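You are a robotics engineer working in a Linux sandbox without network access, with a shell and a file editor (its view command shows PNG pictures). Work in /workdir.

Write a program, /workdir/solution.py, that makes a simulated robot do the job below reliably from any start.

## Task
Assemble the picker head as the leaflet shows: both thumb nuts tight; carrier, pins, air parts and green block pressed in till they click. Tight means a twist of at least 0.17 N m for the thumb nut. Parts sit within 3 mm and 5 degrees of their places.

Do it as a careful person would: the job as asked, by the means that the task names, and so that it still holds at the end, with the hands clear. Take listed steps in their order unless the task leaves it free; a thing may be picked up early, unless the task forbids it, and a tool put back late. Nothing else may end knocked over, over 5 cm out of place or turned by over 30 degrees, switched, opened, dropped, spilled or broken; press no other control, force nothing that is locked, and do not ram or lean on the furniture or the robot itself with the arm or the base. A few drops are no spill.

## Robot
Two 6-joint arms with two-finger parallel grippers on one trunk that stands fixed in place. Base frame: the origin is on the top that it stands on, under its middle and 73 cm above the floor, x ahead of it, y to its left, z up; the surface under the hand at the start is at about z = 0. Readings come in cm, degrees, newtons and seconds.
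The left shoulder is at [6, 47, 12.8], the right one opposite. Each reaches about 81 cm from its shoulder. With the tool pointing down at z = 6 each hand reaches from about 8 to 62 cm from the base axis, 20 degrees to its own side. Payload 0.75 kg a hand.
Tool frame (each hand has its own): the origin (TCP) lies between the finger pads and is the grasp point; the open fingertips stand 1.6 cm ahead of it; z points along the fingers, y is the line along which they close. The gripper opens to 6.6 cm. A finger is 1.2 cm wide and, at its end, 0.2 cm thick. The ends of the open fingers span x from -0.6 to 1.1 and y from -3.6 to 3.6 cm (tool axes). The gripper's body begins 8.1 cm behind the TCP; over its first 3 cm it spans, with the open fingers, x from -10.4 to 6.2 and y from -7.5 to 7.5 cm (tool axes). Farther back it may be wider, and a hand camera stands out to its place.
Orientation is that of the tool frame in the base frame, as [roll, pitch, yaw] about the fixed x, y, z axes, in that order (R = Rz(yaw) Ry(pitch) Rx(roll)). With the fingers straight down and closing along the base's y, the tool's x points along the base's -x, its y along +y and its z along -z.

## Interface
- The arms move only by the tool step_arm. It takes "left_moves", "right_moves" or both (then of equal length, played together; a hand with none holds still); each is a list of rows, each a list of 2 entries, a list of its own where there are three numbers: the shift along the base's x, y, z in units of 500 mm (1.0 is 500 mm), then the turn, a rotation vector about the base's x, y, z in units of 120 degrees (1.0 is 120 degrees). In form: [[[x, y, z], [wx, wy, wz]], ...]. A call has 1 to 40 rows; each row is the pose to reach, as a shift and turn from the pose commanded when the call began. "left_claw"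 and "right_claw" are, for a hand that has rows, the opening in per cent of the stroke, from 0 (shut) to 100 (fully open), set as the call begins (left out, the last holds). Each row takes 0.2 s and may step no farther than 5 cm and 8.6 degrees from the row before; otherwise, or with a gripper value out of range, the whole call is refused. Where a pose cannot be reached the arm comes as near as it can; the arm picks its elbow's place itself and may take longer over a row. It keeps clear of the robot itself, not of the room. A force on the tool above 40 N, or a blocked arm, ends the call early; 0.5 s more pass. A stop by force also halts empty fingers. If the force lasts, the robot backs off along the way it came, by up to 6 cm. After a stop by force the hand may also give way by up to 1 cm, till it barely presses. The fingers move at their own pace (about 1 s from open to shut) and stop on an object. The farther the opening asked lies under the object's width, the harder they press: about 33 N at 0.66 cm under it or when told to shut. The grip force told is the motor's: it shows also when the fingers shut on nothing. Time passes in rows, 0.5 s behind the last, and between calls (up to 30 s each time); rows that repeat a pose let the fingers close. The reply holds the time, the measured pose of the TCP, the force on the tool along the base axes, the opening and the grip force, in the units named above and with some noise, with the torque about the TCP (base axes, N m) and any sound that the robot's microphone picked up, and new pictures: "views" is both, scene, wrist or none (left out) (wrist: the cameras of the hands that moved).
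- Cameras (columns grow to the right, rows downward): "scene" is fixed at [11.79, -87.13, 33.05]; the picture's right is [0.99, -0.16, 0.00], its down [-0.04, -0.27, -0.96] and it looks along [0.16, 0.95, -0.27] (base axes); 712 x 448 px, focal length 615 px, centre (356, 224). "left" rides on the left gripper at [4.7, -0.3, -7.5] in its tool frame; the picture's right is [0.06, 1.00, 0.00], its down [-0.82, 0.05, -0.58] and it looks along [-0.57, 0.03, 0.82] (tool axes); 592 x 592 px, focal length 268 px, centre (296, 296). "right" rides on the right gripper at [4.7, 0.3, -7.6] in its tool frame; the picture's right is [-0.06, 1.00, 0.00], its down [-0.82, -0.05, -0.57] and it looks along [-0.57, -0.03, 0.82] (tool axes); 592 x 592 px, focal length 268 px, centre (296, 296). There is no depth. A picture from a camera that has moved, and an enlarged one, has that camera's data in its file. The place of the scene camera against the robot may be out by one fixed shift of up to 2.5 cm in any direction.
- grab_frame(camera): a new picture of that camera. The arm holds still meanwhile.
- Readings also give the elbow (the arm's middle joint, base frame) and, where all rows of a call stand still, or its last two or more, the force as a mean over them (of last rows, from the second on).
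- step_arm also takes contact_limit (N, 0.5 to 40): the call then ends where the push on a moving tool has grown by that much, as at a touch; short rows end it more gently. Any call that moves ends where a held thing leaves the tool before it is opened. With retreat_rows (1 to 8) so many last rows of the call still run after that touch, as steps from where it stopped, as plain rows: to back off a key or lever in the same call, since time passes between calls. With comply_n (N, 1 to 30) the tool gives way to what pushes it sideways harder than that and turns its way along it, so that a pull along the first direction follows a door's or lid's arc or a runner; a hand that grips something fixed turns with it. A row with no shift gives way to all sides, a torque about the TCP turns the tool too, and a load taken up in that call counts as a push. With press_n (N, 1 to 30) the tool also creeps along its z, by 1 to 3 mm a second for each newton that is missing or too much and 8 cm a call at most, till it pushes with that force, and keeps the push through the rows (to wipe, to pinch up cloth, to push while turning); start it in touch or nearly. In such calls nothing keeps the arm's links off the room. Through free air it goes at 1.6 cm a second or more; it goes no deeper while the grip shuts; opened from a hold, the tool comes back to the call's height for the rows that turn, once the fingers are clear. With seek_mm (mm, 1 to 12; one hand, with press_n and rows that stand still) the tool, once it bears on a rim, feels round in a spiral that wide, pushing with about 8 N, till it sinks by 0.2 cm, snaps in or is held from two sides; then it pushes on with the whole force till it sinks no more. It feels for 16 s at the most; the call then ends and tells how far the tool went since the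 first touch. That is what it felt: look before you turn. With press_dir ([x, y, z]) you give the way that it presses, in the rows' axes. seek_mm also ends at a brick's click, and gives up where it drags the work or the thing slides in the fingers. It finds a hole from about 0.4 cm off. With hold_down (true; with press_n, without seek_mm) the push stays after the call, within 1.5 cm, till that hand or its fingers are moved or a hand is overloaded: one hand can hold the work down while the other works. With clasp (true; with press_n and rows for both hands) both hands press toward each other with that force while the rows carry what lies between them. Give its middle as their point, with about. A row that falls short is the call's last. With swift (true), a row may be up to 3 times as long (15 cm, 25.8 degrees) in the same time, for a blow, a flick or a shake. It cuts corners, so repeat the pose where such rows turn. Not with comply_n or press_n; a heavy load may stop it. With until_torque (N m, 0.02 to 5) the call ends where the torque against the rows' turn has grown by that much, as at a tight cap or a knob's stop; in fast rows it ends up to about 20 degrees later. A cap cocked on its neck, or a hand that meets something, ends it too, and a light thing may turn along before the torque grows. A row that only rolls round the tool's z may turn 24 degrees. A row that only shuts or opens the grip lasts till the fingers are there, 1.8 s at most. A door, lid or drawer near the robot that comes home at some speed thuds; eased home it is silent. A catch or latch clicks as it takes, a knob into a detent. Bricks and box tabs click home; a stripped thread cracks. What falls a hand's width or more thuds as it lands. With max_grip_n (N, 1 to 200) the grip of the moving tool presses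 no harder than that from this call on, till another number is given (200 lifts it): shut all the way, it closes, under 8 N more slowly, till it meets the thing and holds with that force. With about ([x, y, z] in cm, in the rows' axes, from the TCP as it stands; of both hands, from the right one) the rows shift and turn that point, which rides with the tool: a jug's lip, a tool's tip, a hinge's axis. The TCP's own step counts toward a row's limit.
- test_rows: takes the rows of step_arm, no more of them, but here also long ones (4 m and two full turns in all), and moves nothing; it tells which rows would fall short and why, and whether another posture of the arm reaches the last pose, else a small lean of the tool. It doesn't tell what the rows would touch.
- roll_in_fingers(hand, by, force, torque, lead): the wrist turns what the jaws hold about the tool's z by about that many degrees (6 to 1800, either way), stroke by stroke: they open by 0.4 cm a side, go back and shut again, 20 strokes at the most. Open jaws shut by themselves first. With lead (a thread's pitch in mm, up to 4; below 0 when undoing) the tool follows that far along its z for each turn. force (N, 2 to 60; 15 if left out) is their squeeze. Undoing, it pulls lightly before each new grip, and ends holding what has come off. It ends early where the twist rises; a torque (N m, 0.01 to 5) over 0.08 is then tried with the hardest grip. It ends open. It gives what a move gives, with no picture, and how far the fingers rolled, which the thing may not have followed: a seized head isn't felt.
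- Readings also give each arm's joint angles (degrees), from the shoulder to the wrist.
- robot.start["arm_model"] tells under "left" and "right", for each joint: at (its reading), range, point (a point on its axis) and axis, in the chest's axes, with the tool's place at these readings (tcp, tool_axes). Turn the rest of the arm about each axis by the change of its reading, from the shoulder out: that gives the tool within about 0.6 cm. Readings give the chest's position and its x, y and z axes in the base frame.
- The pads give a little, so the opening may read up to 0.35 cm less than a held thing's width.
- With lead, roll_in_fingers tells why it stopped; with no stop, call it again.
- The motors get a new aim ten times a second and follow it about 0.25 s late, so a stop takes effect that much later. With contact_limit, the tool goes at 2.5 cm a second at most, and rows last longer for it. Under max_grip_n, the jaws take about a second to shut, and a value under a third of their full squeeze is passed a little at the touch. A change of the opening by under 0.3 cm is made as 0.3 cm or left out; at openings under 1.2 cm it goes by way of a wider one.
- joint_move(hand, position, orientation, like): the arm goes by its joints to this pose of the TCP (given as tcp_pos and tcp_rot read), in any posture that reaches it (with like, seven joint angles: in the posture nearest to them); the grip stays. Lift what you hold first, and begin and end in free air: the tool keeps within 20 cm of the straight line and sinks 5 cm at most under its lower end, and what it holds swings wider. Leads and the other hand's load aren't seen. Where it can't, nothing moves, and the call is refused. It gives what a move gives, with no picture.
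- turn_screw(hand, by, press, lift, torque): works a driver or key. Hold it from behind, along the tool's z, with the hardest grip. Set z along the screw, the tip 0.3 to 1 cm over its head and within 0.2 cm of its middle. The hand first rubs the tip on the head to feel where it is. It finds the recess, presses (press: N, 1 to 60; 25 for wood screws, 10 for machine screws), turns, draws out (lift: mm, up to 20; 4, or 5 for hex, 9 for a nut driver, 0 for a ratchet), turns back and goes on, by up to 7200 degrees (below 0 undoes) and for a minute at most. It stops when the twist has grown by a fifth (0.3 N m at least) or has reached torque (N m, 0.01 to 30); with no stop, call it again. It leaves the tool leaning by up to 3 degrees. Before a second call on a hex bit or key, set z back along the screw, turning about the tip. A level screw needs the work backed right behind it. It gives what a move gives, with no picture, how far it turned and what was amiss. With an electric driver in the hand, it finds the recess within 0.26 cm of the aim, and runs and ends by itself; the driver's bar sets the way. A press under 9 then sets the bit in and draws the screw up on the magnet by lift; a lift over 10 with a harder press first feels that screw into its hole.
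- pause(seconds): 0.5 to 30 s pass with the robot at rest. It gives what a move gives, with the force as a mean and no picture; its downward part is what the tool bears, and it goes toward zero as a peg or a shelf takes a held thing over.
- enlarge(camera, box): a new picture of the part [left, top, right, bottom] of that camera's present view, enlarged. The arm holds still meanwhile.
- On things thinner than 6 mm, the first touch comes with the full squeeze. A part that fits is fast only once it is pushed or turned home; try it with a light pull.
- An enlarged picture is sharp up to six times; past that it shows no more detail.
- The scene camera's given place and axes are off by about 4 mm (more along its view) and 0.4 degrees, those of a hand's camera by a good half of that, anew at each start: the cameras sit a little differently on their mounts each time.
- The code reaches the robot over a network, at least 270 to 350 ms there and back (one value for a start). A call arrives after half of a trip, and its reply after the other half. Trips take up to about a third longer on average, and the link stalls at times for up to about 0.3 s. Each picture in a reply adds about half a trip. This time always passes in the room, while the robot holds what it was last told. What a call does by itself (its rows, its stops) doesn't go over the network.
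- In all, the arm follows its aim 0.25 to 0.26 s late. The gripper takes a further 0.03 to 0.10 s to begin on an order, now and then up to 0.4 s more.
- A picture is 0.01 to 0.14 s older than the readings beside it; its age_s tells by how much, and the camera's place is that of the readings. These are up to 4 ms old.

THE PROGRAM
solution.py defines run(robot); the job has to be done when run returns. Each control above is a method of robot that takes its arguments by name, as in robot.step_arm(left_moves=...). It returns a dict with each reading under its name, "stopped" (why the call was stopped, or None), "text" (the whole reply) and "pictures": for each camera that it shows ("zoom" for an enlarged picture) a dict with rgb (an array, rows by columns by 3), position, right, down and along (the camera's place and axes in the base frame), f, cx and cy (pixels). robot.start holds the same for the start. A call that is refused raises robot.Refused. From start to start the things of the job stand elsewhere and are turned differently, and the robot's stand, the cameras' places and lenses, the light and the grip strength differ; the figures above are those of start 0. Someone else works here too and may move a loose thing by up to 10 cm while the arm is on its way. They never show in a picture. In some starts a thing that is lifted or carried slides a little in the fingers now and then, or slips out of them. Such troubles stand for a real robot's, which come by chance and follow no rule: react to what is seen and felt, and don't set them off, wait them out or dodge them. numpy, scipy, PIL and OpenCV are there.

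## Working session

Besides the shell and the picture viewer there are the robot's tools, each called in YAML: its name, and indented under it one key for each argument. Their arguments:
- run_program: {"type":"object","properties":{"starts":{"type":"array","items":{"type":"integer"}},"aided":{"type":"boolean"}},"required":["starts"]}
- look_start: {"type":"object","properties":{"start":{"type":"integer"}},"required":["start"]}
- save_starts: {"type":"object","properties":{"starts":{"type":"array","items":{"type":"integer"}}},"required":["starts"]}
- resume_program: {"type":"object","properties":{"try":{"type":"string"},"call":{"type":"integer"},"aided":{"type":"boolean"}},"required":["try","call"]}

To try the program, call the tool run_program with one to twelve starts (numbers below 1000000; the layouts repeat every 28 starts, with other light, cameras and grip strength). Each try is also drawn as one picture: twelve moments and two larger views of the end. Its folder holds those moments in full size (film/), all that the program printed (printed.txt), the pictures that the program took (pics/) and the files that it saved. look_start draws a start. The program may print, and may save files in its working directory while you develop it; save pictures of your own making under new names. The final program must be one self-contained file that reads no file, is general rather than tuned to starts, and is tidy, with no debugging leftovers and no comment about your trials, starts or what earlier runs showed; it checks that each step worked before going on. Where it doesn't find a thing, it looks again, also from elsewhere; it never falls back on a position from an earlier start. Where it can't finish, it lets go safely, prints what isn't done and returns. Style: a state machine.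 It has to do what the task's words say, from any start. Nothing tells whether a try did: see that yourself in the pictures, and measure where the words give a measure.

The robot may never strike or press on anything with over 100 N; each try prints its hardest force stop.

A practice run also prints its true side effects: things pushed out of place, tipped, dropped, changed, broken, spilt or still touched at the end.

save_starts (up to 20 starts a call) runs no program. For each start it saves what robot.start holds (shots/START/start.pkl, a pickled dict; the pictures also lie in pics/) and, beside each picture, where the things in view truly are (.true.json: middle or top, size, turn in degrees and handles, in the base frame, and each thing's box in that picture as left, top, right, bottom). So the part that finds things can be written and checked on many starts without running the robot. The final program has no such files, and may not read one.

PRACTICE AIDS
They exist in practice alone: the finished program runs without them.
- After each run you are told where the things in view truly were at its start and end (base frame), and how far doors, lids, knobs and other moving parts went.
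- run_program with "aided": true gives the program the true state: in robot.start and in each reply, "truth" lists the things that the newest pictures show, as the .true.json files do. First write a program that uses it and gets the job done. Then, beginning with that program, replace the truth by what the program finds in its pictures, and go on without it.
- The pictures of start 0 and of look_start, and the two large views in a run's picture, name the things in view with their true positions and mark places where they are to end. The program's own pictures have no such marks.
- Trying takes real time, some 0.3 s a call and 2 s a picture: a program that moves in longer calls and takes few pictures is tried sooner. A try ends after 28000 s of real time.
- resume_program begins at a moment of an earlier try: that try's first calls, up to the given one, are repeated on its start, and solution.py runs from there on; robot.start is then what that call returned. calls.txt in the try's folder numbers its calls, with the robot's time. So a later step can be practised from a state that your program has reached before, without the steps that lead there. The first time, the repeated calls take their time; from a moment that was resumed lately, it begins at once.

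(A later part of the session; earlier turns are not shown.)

```bash
cd /workdir && ls && wc -l src/*.py && cat dev/ed.py && cat dev/build.py
```

```text
dbg
dev
log.txt
pics
runs
shots
solution.py
src
start0
t.py
   281 src/a_geometry.py
   292 src/b_vision.py
   189 src/c_models.py
   321 src/d_arm.py
   243 src/e_world.py
   306 src/f_find.py
   341 src/g_plan.py
   640 src/h_job.py
  2613 total
def sub(f,a,b,n=1):
    f='/workdir/'+f if not f.startswith('/') else f
    s=open(f).read(); assert s.count(a)>=1,(f,a); open(f,'w').write(s.replace(a,b) if n==0 else s.replace(a,b,n))
def between(f,a,b,new):
    f='/workdir/'+f if not f.startswith('/') else f
    s=open(f).read(); i=s.index(a); j=s.index(b,i+1) if b else len(s); open(f,'w').write(s[:i]+new+s[j:])
import glob,sys
src=''
for f in sorted(glob.glob('/workdir/src/[a-z]_*.py')): src+=open(f).read()+'\n'
src=src.rstrip('\n')+'\n'
for f in sys.argv[1:]: src+='\n\n'+open(f).read()
open('/workdir/solution.py','w').write(src)
compile(src,'solution.py','exec'); print(len(src.split('\n')),'lines')
```

```bash
cd /workdir && cat src/h_job.py
```

```text
# ----------------------------------------------------------------------------
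# The job, as a state machine.
# ----------------------------------------------------------------------------

PITCH, NUT_OPENING = 0.1, 3.4
PATIENCE = 12
SURVEY = [np.array([x, y, 1.0]) for row, y in enumerate((22, 4, -13, -29))
          for x in (9, -3, -15, -26)[::1 if row % 2 else -1]]


def nudge(attempt):
    """A small level shift of the aim: none for the first two attempts, then a new direction for each."""
    return 0.16 * turn(EZ, 115 * attempt) @ EX * (attempt > 1)


class Seat:
    """Where a part belongs: its foot's place on the bench, or on the part in another seat, its host.

    entry: how far over its seat the part first meets a hole or stud; drop: how far over it the part is let go;
    tilt: a lean of the tool (degrees) that makes mounting it awkward; fastening: None, "click" or "screw".
    """

    def __init__(self, kind, x, y, foot, entry, drop=0.0, tilt=45, fastening=None, host=None):
        self.kind, self.place, self.host = kind, pose((x, y, foot + kind.height / 2)), host
        self.entry, self.drop, self.tilt, self.fastening = entry, drop, tilt, fastening
        self.part = None

    @property
    def pose(self):
        if self.host is None:
            return self.place
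        return nearest_twin(self.host.kind, self.host.part.pose, self.host.pose) @ inv(self.host.pose) @ self.place

    def mouth(self):
        return self.pose[:3, 3] + EZ * (self.entry - self.kind.height / 2)

    def miss(self, t):
        """How far a part at pose t is from this seat, as a twist."""
        return twist_between(nearest_twin(self.kind, self.pose, t), t)

    def takes(self, t, slack):
        """Whether a part at pose t is in this seat, with the tolerances scaled by slack."""
        miss = self.miss(t)
        return norm(miss[:3]) < 0.3 * slack and math.degrees(norm(miss[3:])) < 5 * slack

    def has_entered(self, t):
        miss = self.miss(t)
        return norm(miss[:2]) < 0.4 and miss[2] < self.entry and math.degrees(norm(miss[3:])) < 10


def leaflet_seats():
    """The seats, in the leaflet's order."""
    seats = [Seat(SILENCER, PORT[0], -PORT[1], FLANGE_TOP - 0.92, 0.92, fastening="click"),
             Seat(FITTING, *PORT, FLANGE_TOP - 0.92, 0.92, fastening="click"),
             Seat(TERMINAL, POCKET[0], -POCKET[1], FLANGE_TOP - 0.95, 0.95, fastening="click"),
             Seat(READER, *POCKET, FLANGE_TOP - 1.2, 1.2),
             Seat(INSULATOR, 0, 0, FLANGE_TOP, 7.5, 0.5, 25),
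             Seat(CYLINDER, 0, 0, 3.4, 6.7, 0, 25),
             Seat(SPRING, 0, 0, 4.2, 3.8, 2.85),
             Seat(PISTON, 0, 0, 6.4, 1.6),
             Seat(END_PLATE, 0, 0, 8.0, 3.8, 0.4, 25)]
    seats += [Seat(NUT, 0, side * STUD_Y, 8.8, 1.3, 0.6, 12, "screw") for side in (-1, 1)]
    seats.append(Seat(CARRIER, 0, 0, 10.95, 0.85, 0, 25, "click"))
    return seats + [Seat(PIN, x * PIN_SPACING, y * PIN_SPACING, 12.38, 0.88, 0, 40, "click", seats[-1])
                    for x, y in ((1, 1), (-1, 1), (1, -1), (-1, -1))]


class Job:
    """Each state is a method that returns the next state. A state that cannot go on raises Trouble."""

    def __init__(self, robot):
        self.world, self.seats = World(robot), leaflet_seats()
        self.arm = self.in_hand = self.taken_at = None
        self.take_up(None)

    def take_up(self, seat):
        """Starts afresh on a seat."""
        self.seat, self.part, self.leg, self.fast = seat, None, None, False
        self.banned, self.failures, self.set_downs, self.looks, self.blocks, self.tamps = [], 0, 0, 0, 0, 0

    def run(self, state):
        while state:
            try:
                state = state()
            except Exception as trouble:
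                if state in (self.approach, self.grasp):
                    self.banned.append((self.leg.arm.hand, self.leg.pick))
                elif state in (self.carry, self.set_down, self.align, self.insert, self.press):
                    self.banned.append((self.leg.arm.hand, self.leg.place))
                state = self.failed(trouble, self.recover if self.seat else state)

    def failed(self, reason, then):
        """Counts a failure. Gives the state that tries again, for as long as that is worth while."""
        print(f"{self.seat.kind.name if self.seat else 'bench'}: {reason}")
        self.failures += 1
        if self.failures <= PATIENCE:
            return then
        return self.give_up if self.failures <= PATIENCE + 3 else self.report

    # Moves and looks that the states share

    def travel(self, arm, target):
        """Takes an arm to a pose by a clear path, after parking the other one."""
        if self.arm not in (None, arm):
            self.park(self.arm)
        self.arm = arm
        goal = arm.posture(target)
        held = self.part if self.in_hand is not None else None
        path = None if goal is None else clear_path(self.world, arm, goal, held, self.in_hand)
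        if path is None:
            raise Trouble("no clear path")
        unhindered(arm.follow(path))

    def park(self, arm):
        self.travel(arm, arm.stand @ pose((26, 47 * arm.side, 22), tool_down(0)))
        self.arm = None

    def go_and_see(self, point, distance, arms=None, avoid=(), slant=15):
        """Takes a camera to where it sees a point. Tells whether there is such a place."""
        options = viewpoints(self.world, arms or self.world.free_arms(), point, distance, avoid, slant)
        for arm, tool in itertools.islice(options, 8):
            if clear_path(self.world, arm, arm.posture(tool)):
                self.travel(arm, tool)
                return True
        return False

    def scan(self, points):
        """Whole views of the bench round these points."""
        return [self.world.look(self.arm, point)[0] for point in points if self.go_and_see(point, 24)]

    def recognised(self, part):
        """Corrects a part's pose by a close look from where the hand is. Tells whether the part is there."""
        world, guess, leniency = self.world, part.pose, 0.02 * min(self.failures, 4)
        new = world.look(self.arm, guess[:3, 3], 2 * part.kind.radius + 4)[-1:]
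        if part.racked:
            return agreement(world, part, new) > RACKED - leniency
        for views in [part.views[-1:] + new] * bool(part.views) + [new]:
            part.put(recognise(world, part.kind, views, guess, 1.5, [part]))
            if agreement(world, part, new) > THERE - leniency:
                part.views = views
                return True
        part.put(guess)
        return False

    def examined(self, part, slant=25):
        """Looks at a part from a new side. Tells whether it is there."""
        point = part.pose[:3, 3]
        avoid = [unit(point - view.pose[:3, 3]) for view in part.views[-1:]]
        return self.go_and_see(point, 17, avoid=avoid, slant=slant) and self.recognised(part)

    def candidates(self):
        """The parts that may go into the present seat."""
        if self.part:
            return [self.part]
        return [part for part in self.world.parts if part.kind is self.seat.kind and not part.mounted]

    # Getting to know the bench

    def start(self):
        """Finds the bench."""
        left, right = self.world.arms
        self.park(left)
        for yaws in ((-6, 0, 6), range(0, 360, 6)):
            for x, y, yaw in ((28, -8, 20), (26, -14, 45), (24, -5, 0), (32, -10, 30)):
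                self.travel(right, pose((x, y, 26), tool_down(yaw)))
                if self.world.find_bench(right, yaws):
                    return self.calibrate
        self.failures += PATIENCE // 2
        raise Trouble("the flange is not to be seen")

    def calibrate(self):
        """Shows each camera its own fingers and the bench."""
        for arm in self.world.arms[::-1]:
            point = np.array([-6, 8 * arm.side, 1])
            for distance, opening in ((24, 2.0), (20, STROKE)):
                if not self.go_and_see(point, distance, [arm], [arm.camera()[:3, :3] @ SIGHT]):
                    raise Trouble("a hand does not reach it")
                arm.grip(opening)
                self.world.calibrate_mount(arm)
                self.world.look(arm, point)
        return self.survey

    def survey(self):
        """Looks all over the bench for the leaflet and the parts."""
        world, views = self.world, self.scan(SURVEY)
        world.find_leaflet(views)
        world.parts = []
        world.parts += racked_pins(world, views)
        doubtful = find_parts(world, [seat.kind for seat in self.seats if seat.kind is not PIN], views)
        for part in sorted(doubtful, key=lambda part: part.pose[1, 3]):
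            if not any(self.examined(part, slant) for slant in (25, 45)):
                world.parts.remove(part)
        return self.choose

    def choose(self):
        """Takes up the next seat that is empty."""
        self.take_up(next((seat for seat in self.seats if seat.part is None), None))
        if self.seat is None:
            return self.finish
        return self.steady if self.candidates() else self.search

    def search(self):
        """Looks for a part round where it was last seen, then all over the bench, then among those of its colour."""
        world, views = self.world, []
        last = self.part.pose[:3, 3] * (1, 1, 0) if self.part else np.zeros(3)
        known = world.parts = [part for part in world.parts if part is not self.part]
        points = sorted(SURVEY, key=lambda point: norm(point - last))
        for batch in ([last + EZ * (world.floor(last[None])[0] + 1)], points[:4], points[4:], []):
            views += self.scan(batch)
            if not batch:
                world.parts = [part for part in known if part.mounted or part.kind.hue != self.seat.kind.hue]
            part = self.pick_out(views)
            world.parts = known
            if part:
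                world.parts = [other for other in known if other.mounted or not other.overlaps(part)] + [part]
                self.part, self.looks = part, 0
                return self.steady
            self.free_helper()
        self.failures += PATIENCE // 3
        raise Trouble("it is not to be found")

    def pick_out(self, views):
        """An unknown part for the present seat that the views show and a close look bears out, or None."""
        world, kind = self.world, self.seat.kind
        found = [(1.0, pin) for pin in racked_pins(world, views)] if kind is PIN else []
        found += Sightings(world, kind, views, bench_tiles(world, views)).best(4)
        return next((part for score, part in found if score > THERE - 0.08 and self.examined(part)), None)

    # Steadying the carrier, which would tip on its rod under the push on a pin

    def steady(self):
        """For a pin, has the hand that is farther from it hold the carrier."""
        if self.seat.host:
            place = self.candidates()[0].pose[:3, 3]
            self.hold_level(max(self.world.arms, key=lambda arm: norm(arm.base()[:3, 3] - place)), self.seat.host)
        return self.plan

    def hold_level(self, arm, seat):
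        """Takes hold of the carrier and turns it level and square."""
        world, part = self.world, seat.part
        if world.helper is not arm:
            self.free_helper()
            self.travel(arm, steadying_grip(world, arm, part) @ pose(-BACK_OFF * EZ))
            arm.grip(6.2)
            refit(world, part, world.look(arm, part.pose[:3, 3], 8))
            tool = steadying_grip(world, arm, part)
            arm.settle(tool @ pose(-2.5 * EZ), 0.2, 0.2)
            arm.settle(tool, 0.12, 0.15)
            arm.grip(0, 3)
            world.helper, self.arm = arm, None
            if abs(arm.opening - 4.3) > 0.5:
                self.free_helper()
                raise Trouble("the fingers missed the carrier")
        world.helper_solids = []
        for _ in range(4):
            refit(world, part, world.look(arm, part.pose[:3, 3], 8))
            miss = seat.miss(part.pose) * (1, 1, 0, 1, 1, 1)
            if norm(miss[:3]) < 0.15 and math.degrees(norm(miss[3:])) < 1.5:
                break
            before = arm.tool()
            arm.slide(twisted(before, -miss, part.pose[:3, 3]))
            part.put(arm.tool() @ inv(before) @ part.pose)
        world.helper_solids = hand_solids(arm.tool(), arm.opening)

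    def free_helper(self):
        """Lets go of the carrier, if a hand holds it, and sees how it stands then."""
        world, arm, part = self.world, self.world.helper, self.seats[-1].host.part
        if arm:
            if self.arm:
                self.park(self.arm)
            world.helper, world.helper_solids, self.arm = None, [], arm
            arm.relax()
            arm.grip(6.0, 2)
            arm.slide(arm.tool() @ pose(-BACK_OFF * EZ))
            refit(world, part, world.look(arm, part.pose[:3, 3], 8))

    # Taking a part to its seat

    def plan(self):
        """Chooses the part, the arm and the grip. They stand once a look from that grip's side has borne them out."""
        holder = self.arm if self.in_hand is not None else None
        legs = [Planner(self.world, part, self.seat, 2.0 + self.set_downs, self.banned, holder).first_leg()
                for part in self.candidates()]
        if not any(legs):
            if holder:
                return self.lay_aside
            raise Trouble("no grip takes it to its seat")
        self.leg = min(filter(None, legs), key=lambda leg: leg.cost)
        self.part = self.leg.part
        if holder:
            return self.carry
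        if self.looks and self.arm is self.leg.arm:
            change = twist_between(self.arm.tool(), lifted(self.leg.pick, HOVER))
            if (norm(change[:3]) < 2.5 and norm(change[3:]) < 0.35) or self.looks > 3:
                return self.grasp
        return self.approach

    def approach(self):
        """Hovers over the part and looks at it closely."""
        self.travel(self.leg.arm, lifted(self.leg.pick, HOVER))
        self.looks += 1
        return self.plan if self.recognised(self.part) else self.failed("it is not where it was", self.search)

    def grasp(self):
        leg, arm, part = self.leg, self.arm, self.part
        if self.looks > 3:
            self.travel(arm, lifted(leg.pick, HOVER))
        arm.grip(leg.opening)
        arm.settle(lifted(leg.pick, 2.0), 0.15, 0.5)
        arm.settle(lifted(leg.pick, 0.7), 0.15, 0.3, 2)
        arm.settle(leg.pick, 0.15, 0.12, 3)
        arm.grip(0, 3)
        part.views, self.looks, arm.clicked = [], 0, False
        if not self.grips_part():
            raise Trouble("the fingers missed it")
        self.taken_at, self.in_hand = arm.tool(), squeezed(part.kind, inv(arm.tool()) @ part.pose)
        arm.weight, part.racked = part.kind.weight, False
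        self.lift_clear()
        return self.carry

    def grips_part(self):
        return abs(self.arm.opening - self.leg.width + 0.1) < 0.4

    def miss(self):
        """How far the held part is from its seat, as a twist."""
        return self.seat.miss(self.arm.tool() @ self.in_hand)

    def lift_clear(self):
        """Lifts the held part off the bench, or out of its seat."""
        miss, held = self.miss(), self.arm.tool() @ self.in_hand
        height = self.seat.entry + 1.5 - miss[2] if norm(miss[:2]) < 1.5 else 6.5 - held[2, 3]
        if height > 0.3:
            self.arm.rise(height)

    def tool_for(self, end, height=0.0):
        """The tool's pose that holds the part this far over a pose."""
        return lifted(nearest_twin(self.part.kind, end, self.leg.place @ self.in_hand), height) @ inv(self.in_hand)

    def look_at_held(self, point):
        """Sees how the part sits in the fingers, and where the hand is against a point."""
        world, arm, part = self.world, self.arm, self.part
        part.put(arm.tool() @ self.in_hand)
        views = world.look(arm, (point + part.pose[:3, 3]) / 2, 2 * part.kind.radius + 4)
        if not self.grips_part():
            raise Trouble("it has slipped out")
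        _, self.in_hand = fit_held(arm, part.kind, self.in_hand, views[-1:], world.solids([part]))
        part.put(arm.tool() @ self.in_hand)
        if self.seat.host and norm(point - self.seat.mouth()) < 3:
            refit(world, self.seat.host.part, views, spread((0.1, 0.1, 0.03), (0.3, 0.3, 0.5)))

    def carry(self):
        arm, seat = self.arm, self.seat
        if not self.leg.final:
            self.travel(arm, lifted(self.leg.place, 3))
            return self.set_down
        over = self.tool_for(seat.pose, seat.entry + 1.2)
        stage = raised(arm, over, over[2, 3] + 1.6)
        self.travel(arm, arm.tool(stage[0]) if stage else over)
        self.look_at_held(seat.mouth())
        return self.align

    def set_down(self):
        """Lays the part on a free spot, to take it by another grip."""
        kind, leg = self.part.kind, self.leg
        self.look_at_held(leg.end[:3, 3])
        planned = leg.place @ self.in_hand
        up = max((sign * up for up in kind.rests for sign in ((1,) if abs(up[2]) > 0.9 else (1, -1))),
                 key=lambda v: planned[2, :3] @ v)
        if kind.flips and planned[2, 2] < -0.5:
            up = -EZ
        elif not kind.fold and abs(leg.end[2, 2]) < 0.5:
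            up = unit(planned[2, :3] * (1, 1, 0))
        end = pose(leg.end[:3, 3], swing(planned[:3, :3] @ up, EZ) @ planned[:3, :3])
        self.lay_down(self.world.lowered(kind, end) @ inv(self.in_hand))
        return self.steady if self.set_downs < 6 else self.failed("it is laid down too often", self.steady)

    def lay_aside(self):
        self.put_away()
        return self.failed("it had to be laid aside", self.search)

    def put_away(self):
        """Lays the part on a free spot just as it hangs in the fingers, or else back where it was taken."""
        world, arm, part = self.world, self.arm, self.part
        axes, spots = (arm.tool() @ self.in_hand)[:3, :3], free_spots(world, part)
        ends = [pose(spot, turn(EZ, yaw) @ axes) for yaw in (0, 30, -30, 60, -60, 90, -90) for spot in spots]
        for end in ends + [self.taken_at @ self.in_hand]:
            tool = world.lowered(part.kind, end) @ inv(self.in_hand)
            tool = lifted(tool, max(-world.hand_room(tool, arm.opening, [part]), 0))
            if strain(arm.postures([tool, lifted(tool, 3)])).sum() < 8 and tool[2, 3] < 9:
                self.travel(arm, lifted(tool, 3))
                return self.lay_down(tool)
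        raise Trouble("there is no place to lay it")

    def lay_down(self, tool):
        self.arm.settle(lifted(tool, 0.8), 0.3, 0.3, 2)
        self.arm.settle(lifted(tool, -0.05), 0.3, 0.1, 2)
        self.set_downs += 1
        self.let_go()

    def let_go(self):
        arm, part = self.arm, self.part
        if self.in_hand is not None:
            part.put(arm.tool() @ self.in_hand)
        self.in_hand, arm.weight, self.looks = None, 0.0, 0
        arm.relax(5 * arm.clicked)
        arm.grip(min(arm.opening + 0.8, STROKE), 2)
        if self.world.hand_room(arm.tool(), arm.opening) < 2:
            arm.rise(HOVER)

    # Mounting it

    def align(self):
        """Holds the part just over its seat, till another look no longer changes the aim."""
        seat = self.seat
        for _ in range(3):
            before = self.tool_for(seat.pose)
            if self.world.hand_room(lifted(before, seat.drop), self.arm.opening, [self.part]) < -0.6:
                raise Trouble("the hand has no room at the seat")
            self.arm.settle(lifted(before, seat.entry + 0.8), 0.2, 0.3, 2)
            self.look_at_held(seat.mouth())
            change = twist_between(before, self.tool_for(seat.pose))
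            if norm(change[:3]) < 0.15 and norm(change[3:]) < 0.03:
                break
        return self.insert

    def insert(self):
        """Brings the part into its hole or onto its studs, each time a little differently, and lowers it."""
        seat, arm = self.seat, self.arm
        home, self.blocks = shifted(self.tool_for(seat.pose), nudge(self.blocks)), self.blocks + 1
        arm.settle(lifted(home, seat.entry + 0.35), 0.08, 0.2, 5)
        arm.slide(lifted(home, seat.entry - 0.5), 0.4, free=False)
        if seat.fastening == "click":
            return self.press
        for height in np.arange(seat.entry - 0.6, seat.drop + 0.5, -1.7):
            self.lower_to(height)
            if seat.entry > 3 and height > seat.entry - 3:
                self.look_at_held(seat.mouth())
                if math.degrees(norm(self.miss()[3:])) > 8:
                    raise Trouble("it has caught on a stud")
        self.lower_to(seat.drop - 0.1)
        return self.screw if seat.fastening == "screw" else self.release

    def lower_to(self, height):
        """Lowers the held part to this height over its seat. Where it sticks it is eased back and brought on again."""
        arm = self.arm
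        for attempt in range(4):
            target = shifted(self.tool_for(self.seat.pose, height), 0.7 * nudge(attempt))
            if attempt:
                arm.slide(lifted(target, self.miss()[2] + 0.3 - height), 0.6, free=False)
            arm.slide(target, 0.6, free=False)
            if self.miss()[2] > height + 0.4:
                unhindered(arm.push(apply(arm.tool(), self.in_hand[:3, 3]), 5, target))
            if self.miss()[2] < height + 0.5:
                return
        raise Trouble("it does not go in")

    def push_home(self, lowest, over):
        """Pushes harder and harder, till the part clicks or the tool has sunk to the height lowest."""
        arm = self.arm
        for force in range(4, 44, 4):
            if arm.clicked or arm.force[2] > 32 or arm.tool()[2, 3] < lowest:
                break
            if arm.push(self.seat.pose[:3, 3], force, over)["stopped"]:
                break
        arm.relax(5)

    def press(self):
        seat, home = self.seat, self.tool_for(self.seat.pose)
        self.push_home(home[2, 3] - 0.4, home if seat.kind in (CARRIER, PIN) else None)
        if not self.arm.clicked:
            self.look_at_held(seat.mouth())
            if self.miss()[2] > seat.entry - 0.2 or seat.kind is PIN:
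                raise Trouble("it does not click")
        return self.release

    def tamp(self):
        """Presses the part home with the tips of the shut fingers."""
        top = apply(self.part.pose, EZ * self.part.kind.height / 2)
        arm, tool = upright_pose(self.world, self.part, top, 0.0, 0.5)
        self.travel(arm, lifted(tool, 2))
        arm.grip(0)
        self.world.look(arm, self.part.pose[:3, 3], 8)
        arm.settle(lifted(tool, 0.35), 0.08, 0.2, 5)
        arm.clicked, self.tamps = False, self.tamps + 1
        arm.slide(lifted(tool, -0.05), 0.3, free=False)
        self.push_home(tool[2, 3] - self.seat.entry - 0.3, tool)
        arm.rise(HOVER)
        self.fast = arm.clicked
        return self.verify

    def screw(self):
        """Runs the nut down stroke by stroke, till its twist rises."""
        arm, seat = self.leg.arm, self.seat
        stroke, height = screw_stroke(arm, seat.pose), seat.drop
        if self.in_hand is None:
            self.travel(arm, lifted(stroke[0], 3))
            arm.grip(NUT_OPENING)
            self.world.look(arm, seat.mouth(), 6)
            arm.settle(lifted(stroke[0], 2), 0.15, 0.3)
        self.in_hand = None
        self.part.put(seat.pose)
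        for _ in range(int(9 * 360 / (6 * len(stroke)))):
            self.regrip_nut(lifted(stroke, height))
            sunk = height - PITCH * np.arange(len(stroke)) * 6 / 360
            reply = arm.follow(arm.postures(lifted(stroke, sunk))[1:], free=False, until_torque=0.12)
            height = max(sunk[-1], 0.1)
            if (reply["stopped"] or arm.twist() > 0.17) and self.tighten(lifted(stroke, 0.1)):
                self.fast = True
                return self.release
        self.failures += 2
        raise Trouble("it does not get tight")

    def regrip_nut(self, stroke):
        """Opens, turns back to the start of the stroke and shuts on the nut."""
        arm = self.arm
        arm.grip(NUT_OPENING)
        path = arm.postures(stroke)
        arm.follow(path[np.abs(path - arm.q).max(1).argmin()::-1])
        arm.settle(stroke[0], 0.13, 0.25, 3)
        arm.grip(0)
        if not self.grips_part():
            raise Trouble("it has come off its stud")

    def tighten(self, stroke):
        """Turns the nut on in small steps. Tells whether its twist has come well over what is asked."""
        arm, twists = self.arm, [0, 0]
        self.regrip_nut(stroke)
        for step in range(1, 15):
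            q = arm.posture(blend(stroke[0], stroke[10], step / 15))
            arm.play([arm.aim_for(q, np.r_[np.zeros(5), 1])] * 2)
            twists.append(arm.twist())
            if np.mean(twists[-2:]) > 0.3 or (step > 3 and max(twists) < 0.15) or arm.opening < 2.1:
                break
        return np.mean(sorted(twists)[-2:]) > 0.28

    def release(self):
        self.let_go()
        self.fast |= self.arm.clicked and self.seat.fastening == "click"
        return self.verify

    def verify(self):
        """Looks whether the part is in its seat, from a second side if the first look leaves doubt."""
        world, part, seat, views = self.world, self.part, self.seat, []
        if part.kind is SPRING:
            return self.verify_spring
        top = apply(seat.pose, EZ * part.kind.height / 2)
        for _ in range(2):
            views += world.look(self.arm, seat.pose[:3, 3], 2 * part.kind.radius + 3)[-1:]
            score, t = fit_seated(world, part, seat, views)
            placed = score > SEATED and seat.takes(t, 1 + 0.1 * self.failures)
            if (placed and (self.fast or not seat.fastening)) or (self.fast and seat.fastening == "click"):
                return self.accept(t if placed and part.kind is CARRIER else seat.pose)
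            if len(views) > 1 or not self.go_and_see(top, 15, avoid=[unit(top - views[0].pose[:3, 3])], slant=35):
                break
        if score < SEATED:
            return self.failed("it is not in its seat", self.search)
        part.put(t)
        part.views, self.fast = views, False
        if seat.fastening == "screw" and seat.has_entered(t):
            return self.failed("it is not down", self.screw)
        if seat.fastening == "click" and seat.has_entered(t) and part.kind is not PIN and self.tamps < 2:
            return self.tamp
        self.tamps = 0
        return self.failed("it sits badly", self.steady)

    def verify_spring(self):
        """Looks from several sides whether the spring's red shows in the bore, and nowhere beside it."""
        mouth, sights, inside, outside = self.seat.mouth(), [], 0.0, 0.0
        while len(sights) < 2 + (inside < 0.05):
            if sights and not self.go_and_see(mouth, 15, avoid=sights, slant=30):
                break
            view = self.world.look(self.arm, mouth, 8)[-1]
            sights.append(unit(mouth - view.pose[:3, 3]))
            inside = max(inside, redness(view, mouth, np.arange(0.2, BORE, 0.1)))
            outside = max(outside, redness(view, mouth, np.arange(0.2, 1.1, 0.1) + BORE))
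        if inside > 0.05 and outside < 0.02:
            return self.accept(self.seat.pose)
        return self.failed("it is not down in the bore", self.pull_out if inside > 0.25 else self.search)

    def pull_out(self):
        """Takes a spring that is cocked in the bore's mouth and lays it aside."""
        self.part.put(lifted(self.seat.pose, self.seat.drop))
        arm, tool = upright_pose(self.world, self.part, self.seat.mouth() + 0.3 * EZ, 4.8, 0.1)
        self.leg = Leg(self.part, arm, tool, 4.8, 2.5, tool, self.part.pose, False, 0.0)
        self.travel(arm, lifted(tool, HOVER))
        self.grasp()
        return self.lay_aside

    def accept(self, t):
        """Notes that the part is mounted, at pose t."""
        self.part.put(nearest_twin(self.part.kind, t, self.part.pose))
        self.seat.part = self.part
        self.world.mount(self.part)
        return self.choose

    # When things go wrong, and the end

    def recover(self):
        """Gets clear of whatever went wrong and takes the step up again from what is seen then."""
        if self.in_hand is not None and self.grips_part():
            self.arm.relax()
            self.lift_clear()
            self.look_at_held(apply(self.arm.tool(), FINGERTIP + 3 * EZ))
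            return self.plan
        if self.arm:
            self.let_go()
        if self.arm and self.part and norm(self.seat.miss(self.part.pose)[:2]) < 3:
            return self.verify
        return self.search

    def give_up(self):
        """Lays down what the hand holds."""
        if self.in_hand is not None and self.grips_part():
            self.put_away()
        elif self.arm:
            self.let_go()
        return self.finish

    def finish(self):
        """Leaves the carrier level and square, and the hands clear."""
        seat, arm = self.seats[-1].host, self.world.helper
        for _ in range(3 if arm else 0):
            self.hold_level(arm, seat)
            self.free_helper()
            if seat.takes(seat.part.pose, 0.6):
                break
        if self.arm:
            self.park(self.arm)
        return self.report

    def report(self):
        undone = [seat.kind.name for seat in self.seats
                  if not (seat.part and (seat.host or seat.takes(seat.part.pose, 1)))]
        print("Not mounted: " + ", ".join(undone) if undone else "The picker head is assembled.")


def run(robot):
    job = Job(robot)
    job.run(job.start)
```

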